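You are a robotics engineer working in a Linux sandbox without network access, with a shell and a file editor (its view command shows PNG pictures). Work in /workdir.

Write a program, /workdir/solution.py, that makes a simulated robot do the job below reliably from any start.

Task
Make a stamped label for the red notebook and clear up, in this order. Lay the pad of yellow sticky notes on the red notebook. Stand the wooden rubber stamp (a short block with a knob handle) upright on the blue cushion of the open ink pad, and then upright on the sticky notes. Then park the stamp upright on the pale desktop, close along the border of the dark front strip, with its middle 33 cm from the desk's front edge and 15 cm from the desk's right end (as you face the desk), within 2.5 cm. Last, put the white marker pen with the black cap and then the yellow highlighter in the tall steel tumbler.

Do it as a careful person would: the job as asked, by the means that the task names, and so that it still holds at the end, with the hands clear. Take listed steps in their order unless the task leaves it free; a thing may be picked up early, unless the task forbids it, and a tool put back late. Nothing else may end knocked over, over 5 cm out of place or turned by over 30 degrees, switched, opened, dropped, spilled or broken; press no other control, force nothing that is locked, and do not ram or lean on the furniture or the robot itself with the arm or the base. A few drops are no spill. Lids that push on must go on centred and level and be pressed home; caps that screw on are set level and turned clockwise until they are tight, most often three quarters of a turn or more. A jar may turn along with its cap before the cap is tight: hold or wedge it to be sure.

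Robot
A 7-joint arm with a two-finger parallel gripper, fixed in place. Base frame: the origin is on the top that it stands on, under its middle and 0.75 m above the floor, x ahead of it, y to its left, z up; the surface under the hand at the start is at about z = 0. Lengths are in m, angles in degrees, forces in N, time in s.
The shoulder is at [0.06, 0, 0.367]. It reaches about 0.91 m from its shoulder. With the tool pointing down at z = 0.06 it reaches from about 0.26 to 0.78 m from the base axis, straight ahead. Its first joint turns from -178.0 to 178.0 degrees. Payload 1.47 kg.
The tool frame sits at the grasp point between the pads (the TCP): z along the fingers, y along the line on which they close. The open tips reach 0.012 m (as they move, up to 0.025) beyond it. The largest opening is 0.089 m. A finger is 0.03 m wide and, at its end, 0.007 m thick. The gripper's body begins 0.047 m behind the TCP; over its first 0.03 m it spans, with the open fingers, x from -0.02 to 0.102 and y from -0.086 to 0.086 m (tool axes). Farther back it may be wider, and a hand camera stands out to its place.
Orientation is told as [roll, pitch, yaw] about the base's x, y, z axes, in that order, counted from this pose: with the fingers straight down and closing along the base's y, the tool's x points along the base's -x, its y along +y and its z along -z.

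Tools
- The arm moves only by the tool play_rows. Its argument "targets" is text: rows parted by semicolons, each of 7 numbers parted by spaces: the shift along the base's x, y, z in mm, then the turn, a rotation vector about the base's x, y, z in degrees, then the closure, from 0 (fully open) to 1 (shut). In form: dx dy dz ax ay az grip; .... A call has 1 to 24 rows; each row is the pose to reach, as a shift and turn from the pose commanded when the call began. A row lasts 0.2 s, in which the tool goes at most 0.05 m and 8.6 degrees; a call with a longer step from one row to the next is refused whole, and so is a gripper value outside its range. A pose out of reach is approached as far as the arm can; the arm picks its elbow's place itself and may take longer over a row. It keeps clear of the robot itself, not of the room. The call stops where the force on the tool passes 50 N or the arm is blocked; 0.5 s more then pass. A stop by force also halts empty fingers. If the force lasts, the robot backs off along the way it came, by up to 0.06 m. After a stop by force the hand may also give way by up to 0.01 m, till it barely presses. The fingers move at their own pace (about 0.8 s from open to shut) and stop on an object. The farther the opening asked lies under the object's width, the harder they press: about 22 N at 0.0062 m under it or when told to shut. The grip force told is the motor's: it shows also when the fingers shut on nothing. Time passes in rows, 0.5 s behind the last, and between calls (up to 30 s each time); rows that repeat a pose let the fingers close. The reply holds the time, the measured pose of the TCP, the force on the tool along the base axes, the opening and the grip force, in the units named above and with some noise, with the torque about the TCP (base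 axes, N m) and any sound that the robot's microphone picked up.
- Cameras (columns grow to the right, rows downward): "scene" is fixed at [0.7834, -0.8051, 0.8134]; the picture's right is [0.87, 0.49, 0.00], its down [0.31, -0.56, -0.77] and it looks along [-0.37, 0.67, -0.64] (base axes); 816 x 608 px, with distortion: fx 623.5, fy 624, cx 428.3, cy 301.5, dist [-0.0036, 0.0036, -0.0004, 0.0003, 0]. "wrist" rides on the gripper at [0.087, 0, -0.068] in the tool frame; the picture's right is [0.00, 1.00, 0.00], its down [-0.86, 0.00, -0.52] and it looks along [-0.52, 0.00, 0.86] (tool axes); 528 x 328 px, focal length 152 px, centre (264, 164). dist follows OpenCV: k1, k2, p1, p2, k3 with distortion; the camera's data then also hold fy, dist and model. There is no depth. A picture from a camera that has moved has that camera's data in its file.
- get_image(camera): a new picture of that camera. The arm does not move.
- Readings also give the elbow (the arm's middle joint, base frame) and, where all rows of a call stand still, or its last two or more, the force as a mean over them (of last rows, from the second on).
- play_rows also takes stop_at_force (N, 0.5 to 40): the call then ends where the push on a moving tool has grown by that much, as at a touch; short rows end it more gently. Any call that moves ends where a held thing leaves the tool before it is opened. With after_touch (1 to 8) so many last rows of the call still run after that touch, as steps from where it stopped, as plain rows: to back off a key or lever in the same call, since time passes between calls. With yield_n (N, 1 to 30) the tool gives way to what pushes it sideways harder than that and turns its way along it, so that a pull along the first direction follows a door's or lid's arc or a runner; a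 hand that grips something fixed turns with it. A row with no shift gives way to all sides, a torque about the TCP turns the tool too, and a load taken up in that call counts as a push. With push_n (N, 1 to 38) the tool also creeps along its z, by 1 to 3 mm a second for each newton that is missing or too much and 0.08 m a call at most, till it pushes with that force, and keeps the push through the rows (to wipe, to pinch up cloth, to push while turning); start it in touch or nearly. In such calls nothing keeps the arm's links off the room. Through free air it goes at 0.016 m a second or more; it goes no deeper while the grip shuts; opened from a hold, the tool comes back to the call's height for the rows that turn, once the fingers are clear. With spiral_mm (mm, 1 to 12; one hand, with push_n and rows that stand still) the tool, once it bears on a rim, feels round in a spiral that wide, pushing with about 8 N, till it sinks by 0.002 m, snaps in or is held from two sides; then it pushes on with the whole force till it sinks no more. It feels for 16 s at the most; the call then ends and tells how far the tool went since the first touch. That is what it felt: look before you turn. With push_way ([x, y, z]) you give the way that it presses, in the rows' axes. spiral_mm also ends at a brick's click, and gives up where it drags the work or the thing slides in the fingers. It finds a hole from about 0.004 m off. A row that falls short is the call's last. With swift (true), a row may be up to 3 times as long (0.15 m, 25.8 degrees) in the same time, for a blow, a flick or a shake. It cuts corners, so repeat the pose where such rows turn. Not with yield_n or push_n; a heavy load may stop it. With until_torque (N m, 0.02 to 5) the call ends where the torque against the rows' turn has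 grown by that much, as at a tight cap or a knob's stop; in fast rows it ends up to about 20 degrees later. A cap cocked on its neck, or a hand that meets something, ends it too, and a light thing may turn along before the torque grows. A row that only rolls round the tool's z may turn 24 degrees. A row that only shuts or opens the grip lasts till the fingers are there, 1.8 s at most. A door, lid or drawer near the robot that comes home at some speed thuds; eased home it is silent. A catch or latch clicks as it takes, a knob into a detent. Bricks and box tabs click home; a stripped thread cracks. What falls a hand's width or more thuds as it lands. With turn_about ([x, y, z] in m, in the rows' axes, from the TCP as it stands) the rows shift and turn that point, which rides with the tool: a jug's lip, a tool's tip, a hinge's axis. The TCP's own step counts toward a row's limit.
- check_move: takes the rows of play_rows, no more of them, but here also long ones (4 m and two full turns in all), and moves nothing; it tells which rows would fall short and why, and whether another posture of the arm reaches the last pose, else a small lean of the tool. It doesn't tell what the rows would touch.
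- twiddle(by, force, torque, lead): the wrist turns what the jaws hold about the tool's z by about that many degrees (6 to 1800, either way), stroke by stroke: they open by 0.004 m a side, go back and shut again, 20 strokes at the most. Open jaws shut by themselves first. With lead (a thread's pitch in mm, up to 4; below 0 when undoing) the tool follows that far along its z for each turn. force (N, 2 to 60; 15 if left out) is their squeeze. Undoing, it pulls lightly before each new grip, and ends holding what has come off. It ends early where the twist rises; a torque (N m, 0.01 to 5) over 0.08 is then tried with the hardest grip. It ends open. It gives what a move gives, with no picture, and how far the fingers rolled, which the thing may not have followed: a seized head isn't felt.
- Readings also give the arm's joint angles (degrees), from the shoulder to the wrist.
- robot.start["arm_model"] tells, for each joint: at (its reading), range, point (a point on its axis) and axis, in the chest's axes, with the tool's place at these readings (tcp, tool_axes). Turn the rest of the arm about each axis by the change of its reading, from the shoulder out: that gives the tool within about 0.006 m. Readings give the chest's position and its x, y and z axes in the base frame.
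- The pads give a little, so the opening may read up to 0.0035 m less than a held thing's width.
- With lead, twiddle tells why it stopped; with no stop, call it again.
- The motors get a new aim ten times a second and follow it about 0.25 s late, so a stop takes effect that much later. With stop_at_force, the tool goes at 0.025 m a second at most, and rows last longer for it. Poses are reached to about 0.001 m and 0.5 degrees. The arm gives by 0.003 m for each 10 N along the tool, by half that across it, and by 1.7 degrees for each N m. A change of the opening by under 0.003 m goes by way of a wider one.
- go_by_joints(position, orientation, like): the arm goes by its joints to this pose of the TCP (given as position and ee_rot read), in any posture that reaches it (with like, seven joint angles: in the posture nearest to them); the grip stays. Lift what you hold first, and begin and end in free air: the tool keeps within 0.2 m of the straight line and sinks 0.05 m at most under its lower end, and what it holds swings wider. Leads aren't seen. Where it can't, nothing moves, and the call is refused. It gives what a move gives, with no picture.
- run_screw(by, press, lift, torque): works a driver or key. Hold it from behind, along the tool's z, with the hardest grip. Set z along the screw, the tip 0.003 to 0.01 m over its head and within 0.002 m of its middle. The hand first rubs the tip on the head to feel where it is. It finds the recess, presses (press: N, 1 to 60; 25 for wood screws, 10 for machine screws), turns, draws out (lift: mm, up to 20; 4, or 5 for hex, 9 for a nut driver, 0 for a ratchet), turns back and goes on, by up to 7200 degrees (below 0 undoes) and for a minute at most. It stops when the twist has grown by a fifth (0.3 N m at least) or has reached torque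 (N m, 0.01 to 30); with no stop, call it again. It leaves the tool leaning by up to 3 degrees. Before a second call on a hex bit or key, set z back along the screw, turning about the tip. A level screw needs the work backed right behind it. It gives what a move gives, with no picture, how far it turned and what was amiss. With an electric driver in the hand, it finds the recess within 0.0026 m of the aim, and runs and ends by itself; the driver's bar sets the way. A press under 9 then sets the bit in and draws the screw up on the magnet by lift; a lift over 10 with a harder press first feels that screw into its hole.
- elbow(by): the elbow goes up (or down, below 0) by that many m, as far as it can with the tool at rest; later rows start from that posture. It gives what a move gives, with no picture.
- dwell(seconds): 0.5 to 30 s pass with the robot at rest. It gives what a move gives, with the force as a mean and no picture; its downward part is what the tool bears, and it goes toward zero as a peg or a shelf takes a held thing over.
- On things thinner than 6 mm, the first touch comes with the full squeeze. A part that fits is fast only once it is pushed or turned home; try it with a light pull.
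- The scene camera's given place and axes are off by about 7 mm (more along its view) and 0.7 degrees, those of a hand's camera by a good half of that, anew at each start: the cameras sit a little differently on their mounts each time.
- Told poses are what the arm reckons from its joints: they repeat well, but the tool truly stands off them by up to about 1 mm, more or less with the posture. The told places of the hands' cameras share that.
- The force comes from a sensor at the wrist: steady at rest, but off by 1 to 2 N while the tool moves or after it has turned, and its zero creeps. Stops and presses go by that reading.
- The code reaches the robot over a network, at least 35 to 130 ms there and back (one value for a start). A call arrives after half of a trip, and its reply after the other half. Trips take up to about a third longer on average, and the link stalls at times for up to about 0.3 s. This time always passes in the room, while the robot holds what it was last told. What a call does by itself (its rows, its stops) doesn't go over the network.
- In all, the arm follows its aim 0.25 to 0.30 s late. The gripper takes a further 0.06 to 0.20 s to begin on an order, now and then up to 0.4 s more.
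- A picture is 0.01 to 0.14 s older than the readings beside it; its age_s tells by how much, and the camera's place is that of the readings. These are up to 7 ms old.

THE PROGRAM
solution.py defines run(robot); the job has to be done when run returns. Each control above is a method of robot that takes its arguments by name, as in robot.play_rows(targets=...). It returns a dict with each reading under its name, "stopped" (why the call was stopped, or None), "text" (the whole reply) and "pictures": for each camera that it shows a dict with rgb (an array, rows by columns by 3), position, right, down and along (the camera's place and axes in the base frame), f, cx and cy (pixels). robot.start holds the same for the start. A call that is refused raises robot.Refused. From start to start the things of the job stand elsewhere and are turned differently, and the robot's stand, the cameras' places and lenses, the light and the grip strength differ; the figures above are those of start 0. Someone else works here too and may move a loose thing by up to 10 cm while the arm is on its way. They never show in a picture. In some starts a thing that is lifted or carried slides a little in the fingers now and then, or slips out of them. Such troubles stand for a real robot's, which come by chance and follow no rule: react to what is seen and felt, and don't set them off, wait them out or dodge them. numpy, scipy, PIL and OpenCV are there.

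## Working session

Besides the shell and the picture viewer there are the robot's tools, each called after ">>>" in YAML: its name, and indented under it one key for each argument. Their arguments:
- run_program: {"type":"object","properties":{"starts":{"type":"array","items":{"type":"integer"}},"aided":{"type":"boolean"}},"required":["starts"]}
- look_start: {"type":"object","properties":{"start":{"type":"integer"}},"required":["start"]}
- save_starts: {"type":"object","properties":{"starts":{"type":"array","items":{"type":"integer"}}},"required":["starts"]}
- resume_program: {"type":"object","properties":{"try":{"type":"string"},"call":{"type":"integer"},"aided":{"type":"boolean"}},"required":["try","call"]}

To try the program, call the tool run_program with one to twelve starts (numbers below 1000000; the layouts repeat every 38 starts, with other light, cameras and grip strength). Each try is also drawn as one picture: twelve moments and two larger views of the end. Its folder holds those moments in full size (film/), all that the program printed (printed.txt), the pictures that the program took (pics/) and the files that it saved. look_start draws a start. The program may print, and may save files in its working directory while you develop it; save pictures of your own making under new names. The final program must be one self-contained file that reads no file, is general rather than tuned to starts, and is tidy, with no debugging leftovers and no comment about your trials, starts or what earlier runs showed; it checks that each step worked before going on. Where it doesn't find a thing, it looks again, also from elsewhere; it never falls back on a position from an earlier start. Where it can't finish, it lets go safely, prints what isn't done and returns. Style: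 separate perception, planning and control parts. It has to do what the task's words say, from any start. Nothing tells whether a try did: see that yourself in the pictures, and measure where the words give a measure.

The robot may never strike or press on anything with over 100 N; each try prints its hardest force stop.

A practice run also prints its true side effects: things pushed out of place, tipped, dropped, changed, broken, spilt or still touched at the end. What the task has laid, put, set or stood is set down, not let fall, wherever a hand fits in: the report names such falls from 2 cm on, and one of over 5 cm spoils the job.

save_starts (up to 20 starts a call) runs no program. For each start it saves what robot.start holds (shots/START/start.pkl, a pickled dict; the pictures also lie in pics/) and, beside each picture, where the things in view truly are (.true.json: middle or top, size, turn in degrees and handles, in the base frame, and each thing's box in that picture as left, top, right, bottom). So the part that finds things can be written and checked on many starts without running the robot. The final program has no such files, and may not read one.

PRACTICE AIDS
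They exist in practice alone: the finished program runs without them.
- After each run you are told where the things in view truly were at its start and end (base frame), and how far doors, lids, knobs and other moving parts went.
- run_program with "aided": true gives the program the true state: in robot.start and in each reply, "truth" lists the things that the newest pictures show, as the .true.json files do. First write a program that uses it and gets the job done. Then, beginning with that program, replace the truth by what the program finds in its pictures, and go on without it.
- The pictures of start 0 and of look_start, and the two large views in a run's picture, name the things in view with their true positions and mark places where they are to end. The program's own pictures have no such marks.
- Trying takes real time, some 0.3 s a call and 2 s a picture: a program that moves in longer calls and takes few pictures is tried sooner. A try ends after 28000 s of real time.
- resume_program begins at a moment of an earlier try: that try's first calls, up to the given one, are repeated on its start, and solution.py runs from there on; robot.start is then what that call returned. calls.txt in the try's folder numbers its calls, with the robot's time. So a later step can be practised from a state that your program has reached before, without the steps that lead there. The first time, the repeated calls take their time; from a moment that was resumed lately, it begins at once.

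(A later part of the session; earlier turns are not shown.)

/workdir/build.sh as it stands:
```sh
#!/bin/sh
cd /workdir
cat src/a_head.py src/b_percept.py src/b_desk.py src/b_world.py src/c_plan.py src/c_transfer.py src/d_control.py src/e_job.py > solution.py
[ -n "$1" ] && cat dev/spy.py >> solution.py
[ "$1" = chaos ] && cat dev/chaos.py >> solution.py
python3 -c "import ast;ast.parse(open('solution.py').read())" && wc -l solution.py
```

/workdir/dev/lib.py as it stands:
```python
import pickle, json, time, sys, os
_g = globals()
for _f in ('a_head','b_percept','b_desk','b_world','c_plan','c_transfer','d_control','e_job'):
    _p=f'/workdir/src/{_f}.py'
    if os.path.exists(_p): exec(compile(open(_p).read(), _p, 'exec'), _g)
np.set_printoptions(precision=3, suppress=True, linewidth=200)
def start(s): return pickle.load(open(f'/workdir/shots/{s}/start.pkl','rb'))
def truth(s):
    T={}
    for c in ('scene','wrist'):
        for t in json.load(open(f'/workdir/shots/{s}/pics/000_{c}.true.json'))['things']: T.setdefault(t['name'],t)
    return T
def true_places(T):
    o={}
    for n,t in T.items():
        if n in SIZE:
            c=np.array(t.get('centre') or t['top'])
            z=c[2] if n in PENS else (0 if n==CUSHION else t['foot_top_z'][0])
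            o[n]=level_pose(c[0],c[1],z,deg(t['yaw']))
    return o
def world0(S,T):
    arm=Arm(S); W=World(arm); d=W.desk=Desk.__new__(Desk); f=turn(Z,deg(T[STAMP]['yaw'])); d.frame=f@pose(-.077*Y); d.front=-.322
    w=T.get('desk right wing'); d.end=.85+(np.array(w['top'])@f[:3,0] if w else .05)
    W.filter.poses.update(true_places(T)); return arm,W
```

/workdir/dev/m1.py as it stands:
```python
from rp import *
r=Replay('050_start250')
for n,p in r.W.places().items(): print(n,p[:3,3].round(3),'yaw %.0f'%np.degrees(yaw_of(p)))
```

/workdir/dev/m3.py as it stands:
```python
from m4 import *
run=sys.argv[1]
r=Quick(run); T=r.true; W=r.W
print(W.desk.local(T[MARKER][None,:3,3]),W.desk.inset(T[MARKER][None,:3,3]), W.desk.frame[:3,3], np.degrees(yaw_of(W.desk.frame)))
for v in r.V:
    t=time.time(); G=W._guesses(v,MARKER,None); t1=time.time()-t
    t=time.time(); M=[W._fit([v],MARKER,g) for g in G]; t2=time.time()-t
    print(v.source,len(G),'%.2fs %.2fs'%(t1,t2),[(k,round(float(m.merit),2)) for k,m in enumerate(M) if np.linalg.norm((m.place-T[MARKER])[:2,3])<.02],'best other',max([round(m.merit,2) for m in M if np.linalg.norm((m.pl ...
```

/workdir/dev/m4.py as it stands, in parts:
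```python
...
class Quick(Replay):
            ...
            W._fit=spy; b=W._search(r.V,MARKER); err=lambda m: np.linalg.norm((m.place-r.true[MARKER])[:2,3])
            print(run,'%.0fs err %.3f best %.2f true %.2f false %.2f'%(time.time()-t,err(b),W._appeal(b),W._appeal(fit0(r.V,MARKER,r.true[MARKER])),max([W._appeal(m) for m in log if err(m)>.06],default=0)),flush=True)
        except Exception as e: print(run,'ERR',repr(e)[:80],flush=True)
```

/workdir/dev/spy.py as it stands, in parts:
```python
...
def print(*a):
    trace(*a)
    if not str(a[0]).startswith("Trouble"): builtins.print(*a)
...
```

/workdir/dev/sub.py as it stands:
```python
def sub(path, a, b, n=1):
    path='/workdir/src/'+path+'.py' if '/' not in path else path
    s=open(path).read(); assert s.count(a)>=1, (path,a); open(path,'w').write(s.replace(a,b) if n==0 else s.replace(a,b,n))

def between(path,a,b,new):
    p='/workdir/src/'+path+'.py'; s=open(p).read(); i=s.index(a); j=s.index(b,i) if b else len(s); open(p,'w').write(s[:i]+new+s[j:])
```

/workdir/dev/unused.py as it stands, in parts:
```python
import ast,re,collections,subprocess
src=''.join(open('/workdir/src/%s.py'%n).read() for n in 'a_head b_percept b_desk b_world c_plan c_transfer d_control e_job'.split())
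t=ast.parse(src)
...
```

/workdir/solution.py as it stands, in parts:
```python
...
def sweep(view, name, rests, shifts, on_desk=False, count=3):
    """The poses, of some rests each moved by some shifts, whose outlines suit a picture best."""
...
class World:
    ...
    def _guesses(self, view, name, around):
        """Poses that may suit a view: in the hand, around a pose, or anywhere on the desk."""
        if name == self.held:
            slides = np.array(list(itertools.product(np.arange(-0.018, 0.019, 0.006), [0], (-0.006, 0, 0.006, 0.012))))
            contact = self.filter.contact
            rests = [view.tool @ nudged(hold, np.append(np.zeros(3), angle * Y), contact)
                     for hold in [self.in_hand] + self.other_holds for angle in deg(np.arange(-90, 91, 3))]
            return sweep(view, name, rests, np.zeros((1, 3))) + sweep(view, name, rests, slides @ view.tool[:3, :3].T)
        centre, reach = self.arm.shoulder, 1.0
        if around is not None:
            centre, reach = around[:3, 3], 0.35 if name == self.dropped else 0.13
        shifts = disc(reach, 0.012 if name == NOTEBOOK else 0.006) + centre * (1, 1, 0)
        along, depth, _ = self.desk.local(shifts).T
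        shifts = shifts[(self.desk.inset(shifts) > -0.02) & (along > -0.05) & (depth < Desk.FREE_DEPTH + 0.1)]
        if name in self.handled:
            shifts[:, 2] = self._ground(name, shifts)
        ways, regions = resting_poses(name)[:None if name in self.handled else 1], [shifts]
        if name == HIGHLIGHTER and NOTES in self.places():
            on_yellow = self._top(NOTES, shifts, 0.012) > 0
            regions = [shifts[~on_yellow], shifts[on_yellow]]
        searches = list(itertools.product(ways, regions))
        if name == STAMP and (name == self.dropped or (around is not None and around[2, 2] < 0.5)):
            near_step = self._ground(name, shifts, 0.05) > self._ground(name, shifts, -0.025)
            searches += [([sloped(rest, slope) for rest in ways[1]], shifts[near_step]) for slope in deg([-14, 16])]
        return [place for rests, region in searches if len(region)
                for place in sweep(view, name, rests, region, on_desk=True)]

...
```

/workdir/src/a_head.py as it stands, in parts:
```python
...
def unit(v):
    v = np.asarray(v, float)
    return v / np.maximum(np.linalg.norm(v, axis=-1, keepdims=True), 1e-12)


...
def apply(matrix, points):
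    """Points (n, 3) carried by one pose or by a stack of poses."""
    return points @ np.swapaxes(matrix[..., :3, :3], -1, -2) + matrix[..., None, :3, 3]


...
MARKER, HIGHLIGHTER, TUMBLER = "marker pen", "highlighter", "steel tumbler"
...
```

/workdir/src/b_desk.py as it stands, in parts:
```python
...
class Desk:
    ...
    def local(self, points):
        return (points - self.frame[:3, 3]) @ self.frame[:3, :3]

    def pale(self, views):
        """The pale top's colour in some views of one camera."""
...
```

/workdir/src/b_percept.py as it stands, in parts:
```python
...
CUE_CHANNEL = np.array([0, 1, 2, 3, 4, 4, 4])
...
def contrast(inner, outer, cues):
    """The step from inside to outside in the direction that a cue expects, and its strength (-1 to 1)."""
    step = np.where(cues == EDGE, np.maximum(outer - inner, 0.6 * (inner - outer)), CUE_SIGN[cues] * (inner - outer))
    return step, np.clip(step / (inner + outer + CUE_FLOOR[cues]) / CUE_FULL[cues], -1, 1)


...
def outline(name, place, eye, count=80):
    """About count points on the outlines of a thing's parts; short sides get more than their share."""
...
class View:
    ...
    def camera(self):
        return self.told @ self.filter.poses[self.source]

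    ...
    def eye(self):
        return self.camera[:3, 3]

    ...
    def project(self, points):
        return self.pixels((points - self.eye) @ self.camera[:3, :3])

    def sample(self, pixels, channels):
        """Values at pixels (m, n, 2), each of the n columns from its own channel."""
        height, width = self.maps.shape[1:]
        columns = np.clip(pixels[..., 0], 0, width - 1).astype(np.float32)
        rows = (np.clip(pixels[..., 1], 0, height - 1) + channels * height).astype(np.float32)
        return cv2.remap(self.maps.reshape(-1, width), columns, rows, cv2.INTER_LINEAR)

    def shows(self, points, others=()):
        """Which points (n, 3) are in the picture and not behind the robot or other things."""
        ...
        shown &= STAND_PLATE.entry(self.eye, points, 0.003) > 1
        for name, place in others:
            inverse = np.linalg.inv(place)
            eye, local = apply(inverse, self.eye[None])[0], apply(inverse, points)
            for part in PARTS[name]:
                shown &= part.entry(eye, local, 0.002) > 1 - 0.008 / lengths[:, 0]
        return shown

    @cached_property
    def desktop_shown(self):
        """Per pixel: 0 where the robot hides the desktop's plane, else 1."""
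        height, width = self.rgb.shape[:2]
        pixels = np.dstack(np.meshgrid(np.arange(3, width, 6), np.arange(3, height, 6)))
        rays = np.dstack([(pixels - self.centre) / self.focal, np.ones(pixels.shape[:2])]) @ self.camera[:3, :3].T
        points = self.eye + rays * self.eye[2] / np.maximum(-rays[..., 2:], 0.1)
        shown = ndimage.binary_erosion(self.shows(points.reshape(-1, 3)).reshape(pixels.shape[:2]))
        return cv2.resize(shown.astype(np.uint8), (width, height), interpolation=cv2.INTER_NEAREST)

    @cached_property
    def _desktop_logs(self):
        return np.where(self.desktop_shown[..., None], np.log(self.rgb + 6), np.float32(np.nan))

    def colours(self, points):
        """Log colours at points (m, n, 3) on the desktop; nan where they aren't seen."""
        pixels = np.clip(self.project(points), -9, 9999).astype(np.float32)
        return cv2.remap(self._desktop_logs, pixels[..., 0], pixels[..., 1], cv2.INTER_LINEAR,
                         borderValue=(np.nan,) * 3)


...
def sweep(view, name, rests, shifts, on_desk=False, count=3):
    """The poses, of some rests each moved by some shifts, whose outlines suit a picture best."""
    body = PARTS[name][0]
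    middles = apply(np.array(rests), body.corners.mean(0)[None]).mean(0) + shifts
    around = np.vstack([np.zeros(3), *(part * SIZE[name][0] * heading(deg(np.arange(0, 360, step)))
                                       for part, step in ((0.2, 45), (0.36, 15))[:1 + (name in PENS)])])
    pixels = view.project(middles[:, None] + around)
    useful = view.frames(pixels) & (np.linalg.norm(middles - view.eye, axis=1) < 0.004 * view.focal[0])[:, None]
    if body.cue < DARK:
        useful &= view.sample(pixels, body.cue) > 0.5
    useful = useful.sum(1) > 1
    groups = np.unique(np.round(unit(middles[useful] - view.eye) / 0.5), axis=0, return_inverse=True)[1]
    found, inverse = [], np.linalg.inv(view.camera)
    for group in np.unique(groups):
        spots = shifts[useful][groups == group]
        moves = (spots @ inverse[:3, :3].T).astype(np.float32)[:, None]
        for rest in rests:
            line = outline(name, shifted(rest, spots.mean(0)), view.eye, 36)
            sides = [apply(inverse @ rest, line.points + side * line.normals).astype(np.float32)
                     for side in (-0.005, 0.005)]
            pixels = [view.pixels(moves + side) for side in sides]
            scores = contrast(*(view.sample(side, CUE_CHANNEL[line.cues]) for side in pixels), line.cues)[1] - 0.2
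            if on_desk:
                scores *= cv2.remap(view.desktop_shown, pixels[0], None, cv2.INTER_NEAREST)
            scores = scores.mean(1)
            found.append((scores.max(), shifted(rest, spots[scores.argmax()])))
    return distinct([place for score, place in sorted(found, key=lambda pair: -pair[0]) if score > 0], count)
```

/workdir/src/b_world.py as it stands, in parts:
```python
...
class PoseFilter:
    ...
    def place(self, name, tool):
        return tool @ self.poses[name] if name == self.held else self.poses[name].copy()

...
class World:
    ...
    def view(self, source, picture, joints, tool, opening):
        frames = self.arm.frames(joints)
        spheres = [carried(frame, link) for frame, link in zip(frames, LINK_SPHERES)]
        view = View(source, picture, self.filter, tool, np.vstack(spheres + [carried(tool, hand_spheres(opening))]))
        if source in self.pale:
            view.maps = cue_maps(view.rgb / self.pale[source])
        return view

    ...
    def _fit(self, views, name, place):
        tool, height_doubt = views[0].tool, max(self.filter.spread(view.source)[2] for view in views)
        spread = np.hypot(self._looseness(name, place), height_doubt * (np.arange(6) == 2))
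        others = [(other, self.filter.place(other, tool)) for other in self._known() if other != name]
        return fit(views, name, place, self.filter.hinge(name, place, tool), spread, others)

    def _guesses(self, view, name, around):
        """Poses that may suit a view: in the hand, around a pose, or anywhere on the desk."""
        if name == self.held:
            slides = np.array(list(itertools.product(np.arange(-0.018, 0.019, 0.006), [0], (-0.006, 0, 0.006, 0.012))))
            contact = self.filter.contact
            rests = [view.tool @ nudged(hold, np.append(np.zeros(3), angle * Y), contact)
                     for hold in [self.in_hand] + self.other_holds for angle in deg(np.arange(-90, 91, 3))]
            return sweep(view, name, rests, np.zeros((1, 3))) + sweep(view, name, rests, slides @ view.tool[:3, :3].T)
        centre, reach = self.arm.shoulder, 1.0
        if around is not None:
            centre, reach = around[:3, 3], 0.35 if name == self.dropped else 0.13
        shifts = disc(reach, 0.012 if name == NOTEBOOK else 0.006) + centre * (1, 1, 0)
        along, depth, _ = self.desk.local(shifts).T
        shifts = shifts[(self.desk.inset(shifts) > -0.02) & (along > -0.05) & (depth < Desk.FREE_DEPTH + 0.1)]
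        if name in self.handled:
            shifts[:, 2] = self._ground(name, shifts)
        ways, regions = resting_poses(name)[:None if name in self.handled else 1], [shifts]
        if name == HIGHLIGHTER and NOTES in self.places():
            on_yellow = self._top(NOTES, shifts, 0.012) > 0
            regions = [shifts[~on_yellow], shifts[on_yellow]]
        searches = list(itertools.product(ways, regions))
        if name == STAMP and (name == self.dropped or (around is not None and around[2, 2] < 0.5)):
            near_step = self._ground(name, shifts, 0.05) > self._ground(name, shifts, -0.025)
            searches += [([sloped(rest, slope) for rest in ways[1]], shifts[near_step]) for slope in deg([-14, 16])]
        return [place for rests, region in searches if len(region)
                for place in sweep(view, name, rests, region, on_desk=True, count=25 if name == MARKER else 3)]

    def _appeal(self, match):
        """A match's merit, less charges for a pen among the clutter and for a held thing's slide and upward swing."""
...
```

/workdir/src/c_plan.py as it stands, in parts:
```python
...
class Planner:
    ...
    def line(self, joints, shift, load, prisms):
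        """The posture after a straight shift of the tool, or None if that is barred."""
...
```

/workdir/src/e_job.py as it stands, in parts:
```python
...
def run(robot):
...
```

```bash
cd /workdir/dev; export OMP_NUM_THREADS=1 OPENBLAS_NUM_THREADS=1
cat > ed1.py <<'E'
from sub import *
sub('b_percept','''    groups = np.unique(np.round(unit(middles[useful] - view.eye) / 0.5), axis=0, return_inverse=True)[1]
''','''    cells = np.hstack([unit(middles[useful] - view.eye) / 0.5, middles[useful, :2] / 0.15])
    groups = np.unique(np.round(cells), axis=0, return_inverse=True)[1]
''')
sub('b_world','count=25 if name == MARKER','count=200 if name == MARKER')
E
python3 ed1.py
python3 - <<'E'
s=open('m3.py').read().replace("for v in r.V:","for v in r.V+[r.view(a) for a in sys.argv[2:]]:")
open('m3.py','w').write(s)
E
python3 m3.py 050_start250 116w 119w 120s 122w 123s 127s 130s 185s 188s 191s 194s 197s 200s 203s
```

```text
[[0.145 0.107 0.009]] [0.429] [-0.054 -0.054  0.   ] -45.00000000000001
wrist 200 2.29s 2.42s [] best other 0.04
scene 200 4.17s 1.90s [] best other 0.16
wrist 200 3.90s 2.63s [(43, 0.03), (59, 0.01), (87, 0.05), (137, -0.02)] best other 0.13
scene 200 4.42s 1.88s [(151, -0.03)] best other 0.15
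wrist 200 3.87s 2.61s [] best other 0.08
scene 200 3.83s 1.86s [(91, 0.08), (135, -0.06)] best other 0.14
wrist 200 3.52s 1.84s [] best other 0.13
scene 200 3.87s 1.80s [] best other 0.14
wrist 200 3.64s 1.75s [(190, 0.05)] best other 0.13
wrist 200 2.37s 1.72s [(65, -0.01), (145, 0.03), (150, -0.0), (172, 0.03)] best other 0.12
scene 200 3.66s 1.84s [(19, 0.19), (39, 0.07), (58, -0.04)] best other 0.15
wrist 200 2.51s 1.72s [(60, 0.11), (62, 0.05)] best other 0.12
scene 200 3.69s 1.78s [(12, 0.08), (15, 0.19), (42, -0.05)] best other 0.14
scene 200 3.40s 1.76s [(12, 0.24), (75, -0.05), (94, -0.07)] best other 0.16
scene 200 3.50s 1.80s [(22, 0.23), (33, 0.04), (92, 0.07)] best other 0.15
scene 200 3.66s 1.85s [(2, 0.2), (151, -0.07), (155, -0.01), (195, -0.1)] best other 0.17
scene 200 3.70s 1.83s [(5, 0.13), (12, 0.25), (173, -0.04)] best other 0.15
scene 200 3.52s 1.87s [(34, 0.08), (35, 0.21), (38, -0.09), (110, -0.02)] best other 0.16
scene 200 3.83s 1.78s [(16, 0.22), (70, 0.12), (101, 0.03), (106, -0.05)] best other 0.14
scene 200 3.78s 2.07s [(17, 0.16), (127, -0.08)] best other 0.15
scene 200 3.52s 1.94s [(15, 0.16), (21, 0.23), (165, -0.06)] best other 0.14
scene 200 3.67s 1.83s [] best other 0.17
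```

```bash
cd /workdir/dev; export OMP_NUM_THREADS=1 OPENBLAS_NUM_THREADS=1
cat > ed1.py <<'E'
from sub import *
sub('b_percept','''    cells = np.hstack([unit(middles[useful] - view.eye) / 0.5, middles[useful, :2] / 0.15])
    groups = np.unique(np.round(cells), axis=0, return_inverse=True)[1]
''','''    groups = np.unique(np.round(unit(middles[useful] - view.eye) / 0.5), axis=0, return_inverse=True)[1]
''')
sub('b_world','count=200 if name == MARKER','count=30 if name == MARKER')
E
python3 ed1.py
cat > m6.py <<'E'
from m4 import *
r=Quick('050_start250'); W=r.W; true=r.true[MARKER]
for v in r.V[1::2]+[r.view('116w')]:
    m=W._fit([v],MARKER,true); line=outline(MARKER,m.place,v.eye,36)
    for d in (.005,.003,.002):
        px=[v.project(apply(m.place,line.points+s*line.normals))[None].astype(np.float32) for s in (-d,d)]
        c=contrast(*(v.sample(s,CUE_CHANNEL[line.cues]) for s in px),line.cues)[1][0]; sh=cv2.remap(v.desktop_shown,px[0],None,cv2.INTER_NEAREST)[0]
        print(v.source,d,'%.2f'%((c-.2)*sh).mean(),' '.join(('%2d'%round(9*x)) if s else ' .' for x,s in zip(c,sh)))
print('            ',' '.join('%2s'%'DL'[c-4] for c in line.cues))
E
python3 m6.py
```

```text
scene 0.005 0.07  9  9  9  9  9  9  2  . -9 -9 -9  5 -1  9  .  .  .  .  .  .  .  .  .  .  .  .  .  .  .  .  .
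scene 0.003 0.11  8  9  9  9  9  9  .  . -9 -9 -1  5  3  9  .  .  .  .  .  .  .  .  .  .  .  .  .  .  .  .  .
scene 0.002 0.09  5  9  9  9  9  9  .  . -9 -8 -2  4  3  9  .  .  .  .  .  .  .  .  .  .  .  .  .  .  .  .  .
scene 0.005 0.17  3  0  2  4  9  9  9  3  1  9  3  5  8  9  .  .  .  .  .  .  .  .  .  .  .  .  .  .  .  .  .
scene 0.003 0.12  1 -3  4  3  8  9  .  4  0  7  7  6  2  9  .  .  .  .  .  .  .  .  .  .  .  .  .  .  .  .  .
scene 0.002 0.09  3 -2  2 -1  4  9  .  .  0  8  9  5  1  9  .  .  .  .  .  .  .  .  .  .  .  .  .  .  .  .  .
scene 0.005 0.12  9  9  9  9  9  9  2 -9 -9 -9  2  9  9  9  .  .  .  .  .  .  .  .  .  .  .  .  .  .  .  .  .
scene 0.003 0.13  9  9  9  9  9  9  . -9 -9 -9  6  9  9  9  .  .  .  .  .  .  .  .  .  .  .  .  .  .  .  .  .
scene 0.002 0.16  9  9  9  9  9  9  .  . -9 -9  3  9  9  9  .  .  .  .  .  .  .  .  .  .  .  .  .  .  .  .  .
scene 0.005 0.09  9 -2 -2 -3  0  9  9  5  2  0 -3  9  8  9  .  .  .  .  .  .  .  .  .  .  .  .  .  .  .  .  .
scene 0.003 0.06  9 -1 -1 -4 -1  9  .  7  3 -1 -2  8  6  9  .  .  .  .  .  .  .  .  .  .  .  .  .  .  .  .  .
scene 0.002 0.08  7  0  1 -3  0  9  .  6  6  1  1  6  3  9  .  .  .  .  .  .  .  .  .  .  .  .  .  .  .  .  .
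wrist 0.005 0.10  9  9  9  9  9  0 -9 -9 -9  0  7  9  9 -1  9  .  .  .  .  .  .  .  .  .  .  .  .  .  .  9  .  .  .  .
wrist 0.003 0.13  9  9  9  9  9  2 -9 -9 -9 -1  8  9  9  4  9  .  .  .  .  .  .  .  .  .  .  .  .  .  .  9  .  .  .  .
wrist 0.002 0.12  9  9  9  9  9  2 -9 -9 -9  0  6  9  9  5  9  .  .  .  .  .  .  .  .  .  .  .  .  .  .  9  .  .  .  .
              D  D  D  D  D  D  D  D  D  D  D  D  D  L  L  L  L  L  L  L  L  L  L  L  L  L  L  L  L  L  D  D  D  D
```

```bash
cd /workdir/dev; export OMP_NUM_THREADS=1 OPENBLAS_NUM_THREADS=1
cat > m6.py <<'E'
from m4 import *
r=Quick('050_start250'); W=r.W; true=r.true[MARKER]; ims=[]
for v in [r.V[1],r.V[3],r.view('5s'),r.view('116w')]:
    g=np.clip(v.rgb/W.pale[v.source],0,None); g=(255*np.clip(g/0.8,0,1)**0.45).astype(np.uint8)[...,::-1].copy()
    g[v.desktop_shown==0,1]//=2
    u,w=v.project(true[None,:3,3])[0]
    ims.append(cv2.warpAffine(g,np.array([[2,0,180-2*u],[0,2,180-2*w]],float),(360,360),flags=cv2.INTER_CUBIC))
cv2.imwrite('/tmp/ex.jpg',np.hstack(ims))
E
python3 m6.py; grep -n "STAND\b" -A5 ../src/a_head.py | head -30; grep -n "LINK_SPHERES =" -A14 ../src/a_head.py
```

```text
349:STAND = [
350-    Prism(pose((0, 0.0475, 0)), (0.135, 0.1775), 0.013, 0.057, 0.113),
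351-    Prism(pose(), (0, 0), 0.11, 0.0, 0.07),
352-    Prism(pose((-0.10, 0.175, 0)), (0, 0), 0.035, 0.10, 2.0),
353-]
264:LINK_SPHERES = [
265-    beads([(0, 0, -0.23), (0, 0, 0)], 0.053, 0.046),
266-    beads([(0, 0, 0.08), (0, -0.11, 0.08), (0, -0.11, 0), (0, -0.21, 0)], 0.050, 0.055),
267-    beads([(0, 0, -0.04), (0.0525, 0, 0)], 0.048, 0.07),
268-    beads([(0, 0, 0.07), (0.0775, -0.07, 0.07), (0.0775, -0.08, 0), (0.0775, -0.16, 0)], 0.046, 0.04),
269-    np.vstack([beads([(0, 0, -0.14)], 0.042, 1),
270-               beads([(0, 0.03, -0.1), (0, 0.06, -0.07), (0, 0.06, 0)], 0.033, 0.035)]),
271-    beads([(0, 0, 0.03), (0, 0, -0.01), (0.076, -0.005, 0), (0.076, 0.085, 0)], 0.043, 0.04),
272-]
273-
274-
275-def fingertip(opening):
276-    """How far the fingers' ends reach beyond the TCP; they ride on swinging links."""
277-    return np.sqrt(0.055 ** 2 - (opening / 2 - 0.009) ** 2) - 0.030
278-
```

View /tmp/ex.jpg

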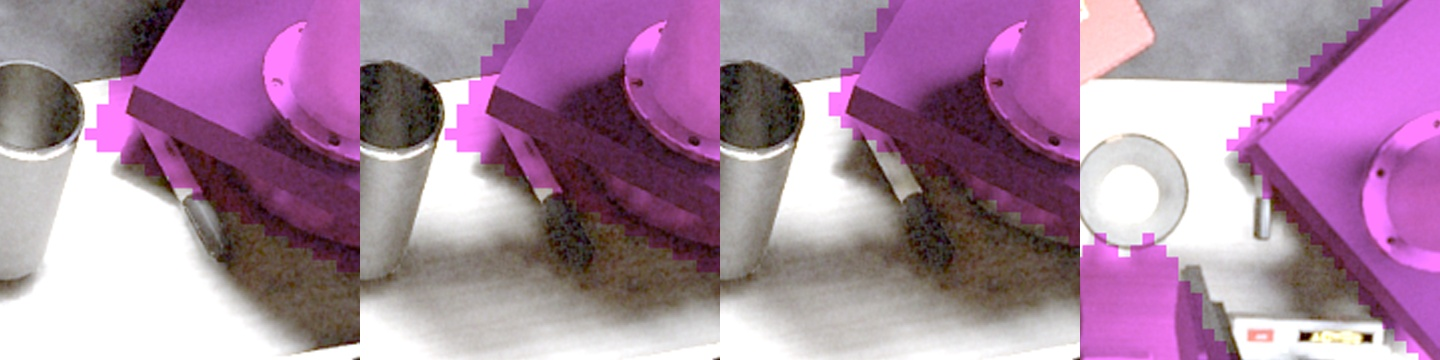

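```bash
cd /workdir/dev; export OMP_NUM_THREADS=1 OPENBLAS_NUM_THREADS=1; grep -n "desktop_shown" ../src/*.py
cat > ed1.py <<'E'
from sub import *
between('b_percept','''    @cached_property
    def desktop_shown''','''    def colours(''','''    def desktop_shown(self):
        """Per pixel: 0 where the robot hides the desktop's plane, else 1."""
        height, width = self.rgb.shape[:2]
        pixels = np.dstack(np.meshgrid(np.arange(3, width, 6), np.arange(3, height, 6)))
        rays = np.dstack([(pixels - self.centre) / self.focal, np.ones(pixels.shape[:2])]) @ self.camera[:3, :3].T
        points = self.eye + rays * self.eye[2] / np.maximum(-rays[..., 2:], 0.1)
        shown = self.shows(points.reshape(-1, 3)).reshape(pixels.shape[:2])
        return cv2.resize(shown.astype(np.uint8), (width, height), interpolation=cv2.INTER_NEAREST)

    @cached_property
    def _desktop_logs(self):
        shown = ndimage.binary_erosion(self.desktop_shown(), iterations=6)
        return np.where(shown[..., None], np.log(self.rgb + 6), np.float32(np.nan))

''')
sub('b_percept','''    found, inverse = [], np.linalg.inv(view.camera)
''','''    found, inverse = [], np.linalg.inv(view.camera)
    shown = view.desktop_shown() if on_desk and len(groups) else None
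''')
sub('b_percept','cv2.remap(view.desktop_shown, pixels[0]','cv2.remap(shown, pixels[0]')
E
python3 ed1.py; python3 m3.py 050_start250 116w 119w 120s 122w 123s 127s 130s 185s 203s
```

```text
../src/b_percept.py:190:    def desktop_shown(self):
../src/b_percept.py:201:        return np.where(self.desktop_shown[..., None], np.log(self.rgb + 6), np.float32(np.nan))
../src/b_percept.py:393:                scores *= cv2.remap(view.desktop_shown, pixels[0], None, cv2.INTER_NEAREST)
[[0.145 0.107 0.009]] [0.429] [-0.054 -0.054  0.   ] -45.00000000000001
wrist 30 0.59s 0.32s [] best other 0.04
scene 30 1.40s 0.26s [] best other 0.1
wrist 30 1.16s 0.28s [(19, 0.01)] best other 0.12
scene 30 1.34s 0.25s [(1, 0.21)] best other 0.08
wrist 30 1.10s 0.27s [] best other 0.07
scene 30 1.29s 0.26s [] best other 0.2
wrist 30 1.20s 0.26s [] best other 0.09
scene 30 1.28s 0.26s [(3, 0.21)] best other 0.09
wrist 30 1.16s 0.25s [] best other 0.13
wrist 30 0.63s 0.25s [] best other 0.12
scene 30 1.28s 0.26s [(0, 0.2)] best other 0.1
wrist 30 0.67s 0.25s [(8, 0.11)] best other 0.12
scene 30 1.28s 0.27s [(2, 0.27)] best other 0.13
scene 30 1.29s 0.25s [(0, 0.24)] best other 0.11
scene 30 1.28s 0.26s [(10, 0.24)] best other 0.18
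scene 30 1.28s 0.26s [(0, 0.28)] best other 0.08
scene 30 1.30s 0.24s [(13, 0.11)] best other 0.09
```

```bash
cd /workdir/dev; export OMP_NUM_THREADS=1 OPENBLAS_NUM_THREADS=1
python3 - <<'E'
s=open('m4.py').read()
i=s.index("            print(run,'%.0fs err"); j=s.index("        except")
s=s[:i]+"""            t0=fit0(r.V,MARKER,r.true[MARKER]); f=max([m for m in log if err(m)>.09],key=W._appeal,default=b)
            print(run[:3],run[9:],'err %.3f best %.2f q %.2f w %.1f true %.2f | false %.2f q %.2f w %.1f d %.2f'%(err(b),W._appeal(b),b.quality,b.worth,W._appeal(t0),W._appeal(f),f.quality,f.worth,err(f)),W.desk.local(f.place[:3,3])[:2].round(2),flush=True)
"""+s[j:]
open('m4.py','w').write(s)
E
(python3 m4.py 0 > /tmp/c0.txt 2>&1 &); (python3 m4.py 1 > /tmp/c1.txt 2>&1 &) ; sleep 420; cat /tmp/c0.txt /tmp/c1.txt
```

```text
050 303 err 0.001 best 2.51 q 0.83 w 5.8 true 2.51 | false 0.83 q 0.62 w 3.8 d 0.13 [0.51 0.01]
050 256 err 0.002 best 2.48 q 0.84 w 5.7 true 2.47 | false 0.11 q 0.46 w 2.0 d 0.15 [0.36 0.01]
050 254 err 0.001 best 2.29 q 0.84 w 5.2 true 2.29 | false 0.29 q 0.48 w 3.8 d 0.39 [0.59 0.11]
050 252 err 0.002 best 2.30 q 0.80 w 5.7 true 2.30 | false 0.54 q 0.55 w 3.6 d 0.31 [0.65 0.15]
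050 250 err 0.001 best 0.99 q 0.69 w 3.4 true 0.99 | false 0.12 q 0.44 w 3.2 d 0.11 [0.05 0.17]
050 248 err 0.001 best 1.95 q 0.83 w 4.6 true 1.95 | false 0.95 q 0.61 w 5.0 d 0.19 [0.21 0.28]
049 265 err 0.002 best 1.51 q 0.71 w 4.9 true 1.51 | false 0.08 q 0.48 w 1.1 d 0.13 [0.51 0.01]
049 246 err 0.002 best 1.73 q 0.73 w 5.2 true 1.73 | false 0.41 q 0.52 w 3.5 d 0.19 [0.07 0.14]
049 244 err 0.001 best 2.53 q 0.87 w 5.4 true 2.52 | false 0.52 q 0.52 w 4.4 d 0.21 [ 0.55 -0.02]
049 242 err 0.002 best 1.96 q 0.79 w 5.0 true 1.90 | false 0.80 q 0.58 w 4.5 d 0.51 [ 0.56 -0.2 ]
049 240 err 0.002 best 2.17 q 0.81 w 5.3 true 2.13 | false 0.83 q 0.63 w 3.6 d 0.42 [0.68 0.11]
049 238 err 0.003 best 1.30 q 0.72 w 4.1 true 1.29 | false 0.32 q 0.52 w 2.6 d 0.20 [ 0.   -0.03]
048 257 err 0.029 best 1.59 q 0.73 w 4.8 true -0.67 | false 0.41 q 0.55 w 3.5 d 0.34 [0.18 0.32]
048 235 err 0.001 best 2.79 q 0.89 w 5.7 true 2.79 | false 0.77 q 0.60 w 3.8 d 0.34 [0.75 0.21]
048 233 err 0.003 best 2.36 q 0.80 w 5.9 true 2.34 | false 0.11 q 0.44 w 2.5 d 0.15 [ 0.55 -0.04]
048 231 err 0.002 best 2.14 q 0.79 w 5.5 true 2.12 | false 0.20 q 0.46 w 3.5 d 0.17 [0.11 0.09]
050 298 err 0.002 best 2.07 q 0.84 w 4.7 true 2.06 | false 0.50 q 0.53 w 4.0 d 0.12 [0.1  0.09]
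050 255 err 0.000 best 1.21 q 0.76 w 3.4 true 1.21 | false 0.80 q 0.63 w 3.9 d 0.16 [0.21 0.28]
050 253 err 0.002 best 2.11 q 0.80 w 5.2 true 2.11 | false 0.40 q 0.52 w 3.2 d 0.29 [ 0.44 -0.24]
050 251 err 0.001 best 1.87 q 0.73 w 5.6 true 1.86 | false 0.18 q 0.49 w 3.2 d 0.38 [0.23 0.3 ]
050 249 err 0.001 best 2.30 q 0.84 w 5.2 true 2.29 | false 0.60 q 0.63 w 3.1 d 0.25 [0.1  0.34]
050 247 err 0.003 best 2.40 q 0.81 w 5.8 true 2.39 | false 0.09 q 0.42 w 4.2 d 0.31 [0.18 0.01]
049 260 err 0.001 best 2.21 q 0.83 w 5.2 true 2.21 | false 0.44 q 0.51 w 3.8 d 0.12 [0.1  0.09]
049 245 err 0.003 best 2.05 q 0.76 w 5.7 true 2.02 | false 0.48 q 0.56 w 3.0 d 0.24 [0.1  0.09]
049 243 err 0.001 best 2.49 q 0.82 w 5.9 true 2.49 | false 0.27 q 0.49 w 3.0 d 0.32 [0.1  0.07]
049 241 err 0.003 best 1.69 q 0.71 w 5.4 true 1.26 | false 0.33 q 0.50 w 3.3 d 0.19 [0.1  0.08]
049 239 err 0.003 best 2.10 q 0.74 w 6.1 true 2.04 | false 1.16 q 0.72 w 3.6 d 0.33 [0.76 0.18]
049 237 err 0.004 best 1.41 q 0.69 w 4.9 true 1.11 | false 0.24 q 0.47 w 3.5 d 0.18 [0.07 0.02]
048 236 err 0.001 best 2.35 q 0.80 w 5.9 true 2.34 | false 0.32 q 0.48 w 3.8 d 0.20 [0.14 0.06]
048 234 err 0.002 best 1.59 q 0.71 w 5.2 true 1.43 | false 0.32 q 0.49 w 3.7 d 0.53 [ 0.75 -0.  ]
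048 232 err 0.001 best 2.03 q 0.76 w 5.7 true 2.02 | false 0.13 q 0.44 w 3.5 d 0.23 [0.11 0.07]
```

```bash
cd /workdir/dev; pkill -f m4.py; cat > ed1.py <<'E'
from sub import *
sub('b_world','''        return [place for rests, region in searches if len(region)
                for place in sweep(view, name, rests, region, on_desk=True, count=30 if name == MARKER else 3)]''','''        count = 30 if name == MARKER and around is None else 3  # The marker has no colour that singles it out.
        return [place for rests, region in searches if len(region)
                for place in sweep(view, name, rests, region, on_desk=True, count=count)]''')
E
python3 ed1.py; cd ..; ./build.sh; python3 dev/unused.py; awk 'length>120' solution.py | wc -l; wc -l solution.py; md5sum solution.py; diff old/solution_050.py solution.py | wc -l
cd dev; export OMP_NUM_THREADS=1 OPENBLAS_NUM_THREADS=1; python3 m1.py; cat ver.py; cat /tmp/ends.txt
```

```text
2475 solution.py
def run
local approaches {'place'}
local approaches {'place'}
0
2475 solution.py
0af8a375a2ed4d96d7595f984f258330  solution.py
61
notebook [ 0.158 -0.392 -0.001] yaw 167
sticky notes [ 0.306 -0.752 -0.   ] yaw 25
ink pad [ 0.476 -0.411  0.001] yaw -109
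highlighter [-0.17  -0.332  0.009] yaw -83
rubber stamp [ 0.359 -0.289  0.   ] yaw 137
steel tumbler [ 0.241 -0.171 -0.   ] yaw -17
marker pen [ 0.124 -0.083  0.009] yaw 48
"""ver.py PREFIX first last : per run, wrist pictures of the stamp released on the pad / on the notes and the last look into the tumbler.
True end positions are read from /tmp/ends.txt lines: start padx pady notesx notesy tumx tumy"""
import sys,cv2,json,glob,numpy as np
pre=sys.argv[1]; rows=[]
ends={int(l.split()[0]):np.array(l.split()[1:],float).reshape(3,2) for l in open('/tmp/ends.txt') if l.strip()}
for s in [k for k in ends if int(sys.argv[2])<=k<=int(sys.argv[3])]:
    d='/workdir/runs/%s_start%d/pics/'%(pre,s); P=[]
    for f in sorted(glob.glob(d+'*_wrist.json')):
        w=json.load(open(f)); al,dn=np.array(w['along']),np.array(w['down']); z=-.52*dn+.86*al; x=-.86*dn-.52*al
        P.append((f,w,np.array(w['position'])-.087*x+.068*z))
    pad,notes,tum=ends[s]
    def crop(f,w,p,r,txt):
        v=np.array(p)-w['position']; dep=v@w['along']; u=w['cx']+w['f']*(v@w['right'])/dep; q=w['cy']+w['f']*(v@w['down'])/dep
        h=max(14,r*w['f']/dep); im=cv2.imread(f[:-5]+'.png')
        im=cv2.resize(cv2.getRectSubPix(im,(int(2*h),int(2*h)),(float(u),float(q))),(200,200),interpolation=cv2.INTER_CUBIC)
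        im=np.clip(255*(im/255.)**.7,0,255).astype(np.uint8)
        cv2.putText(im,'%d %s %s'%(s,txt,f[-14:-11]),(3,14),0,.45,(0,255,0),1); return im
    near=lambda c,r:[k for k,(f,w,t) in enumerate(P) if np.linalg.norm(t[:2]-c)<r and t[2]<0.2]
    # the pictures taken with the fingers at knob height over the base: the second grasp is made on the standing stamp
    low=lambda c,h:[k for k,(f,w,t) in enumerate(P) if np.linalg.norm(t[:2]-c)<.03 and h<t[2]<h+.085]
    a=low(pad,.014); a=a[-1] if a else near(pad,.08)[-1]
    b=[k for k in low(notes,.023) if k>a]; b=b[-1] if b else near(notes,.08)[-1]
    c=[k for k,(f,w,t) in enumerate(P) if np.linalg.norm(np.array(w['position'][:2])-tum)<.04][-1]
    def above(k,c):
        ks=[j for j in range(max(0,k-3),k) if P[j][1]['position'][2]>.22]
        return ks[-1] if ks else k-1
    a,b=above(a,pad),above(b,notes)
    rows.append(np.hstack([crop(*P[a][:2],[*pad,.04],.075,'pad'),crop(*P[b][:2],[*notes,.05],.075,'notes'),crop(*P[c][:2],[*tum,.15],.04,'cup')]))
while len(rows)%2: rows.append(rows[0]*0)
cv2.imwrite('/tmp/ver.jpg',np.vstack([np.hstack(rows[k:k+2]) for k in range(0,len(rows),2)]),[1,90])
237 0.77 0.008 0.623 -0.322 0.443 0.112
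238 0.689 0.093 0.475 -0.152 0.452 0.098
239 0.727 0.06 0.42 -0.32 0.233 0.078
240 0.641 0.075 0.455 -0.159 0.321 0.138
241 0.815 0.041 0.504 -0.143 0.546 0.077
242 0.621 -0.045 0.486 -0.26 0.637 0.127
243 0.8 0.035 0.567 -0.195 0.505 -0.013
244 0.835 0.081 0.488 -0.153 0.593 0.073
245 0.641 0.002 0.456 -0.239 0.457 0.064
246 0.61 0.061 0.343 -0.343 0.34 0.117
260 0.642 0.109 0.477 -0.19 0.453 0.093
265 0.635 0.114 0.371 -0.285 0.558 -0.05
```

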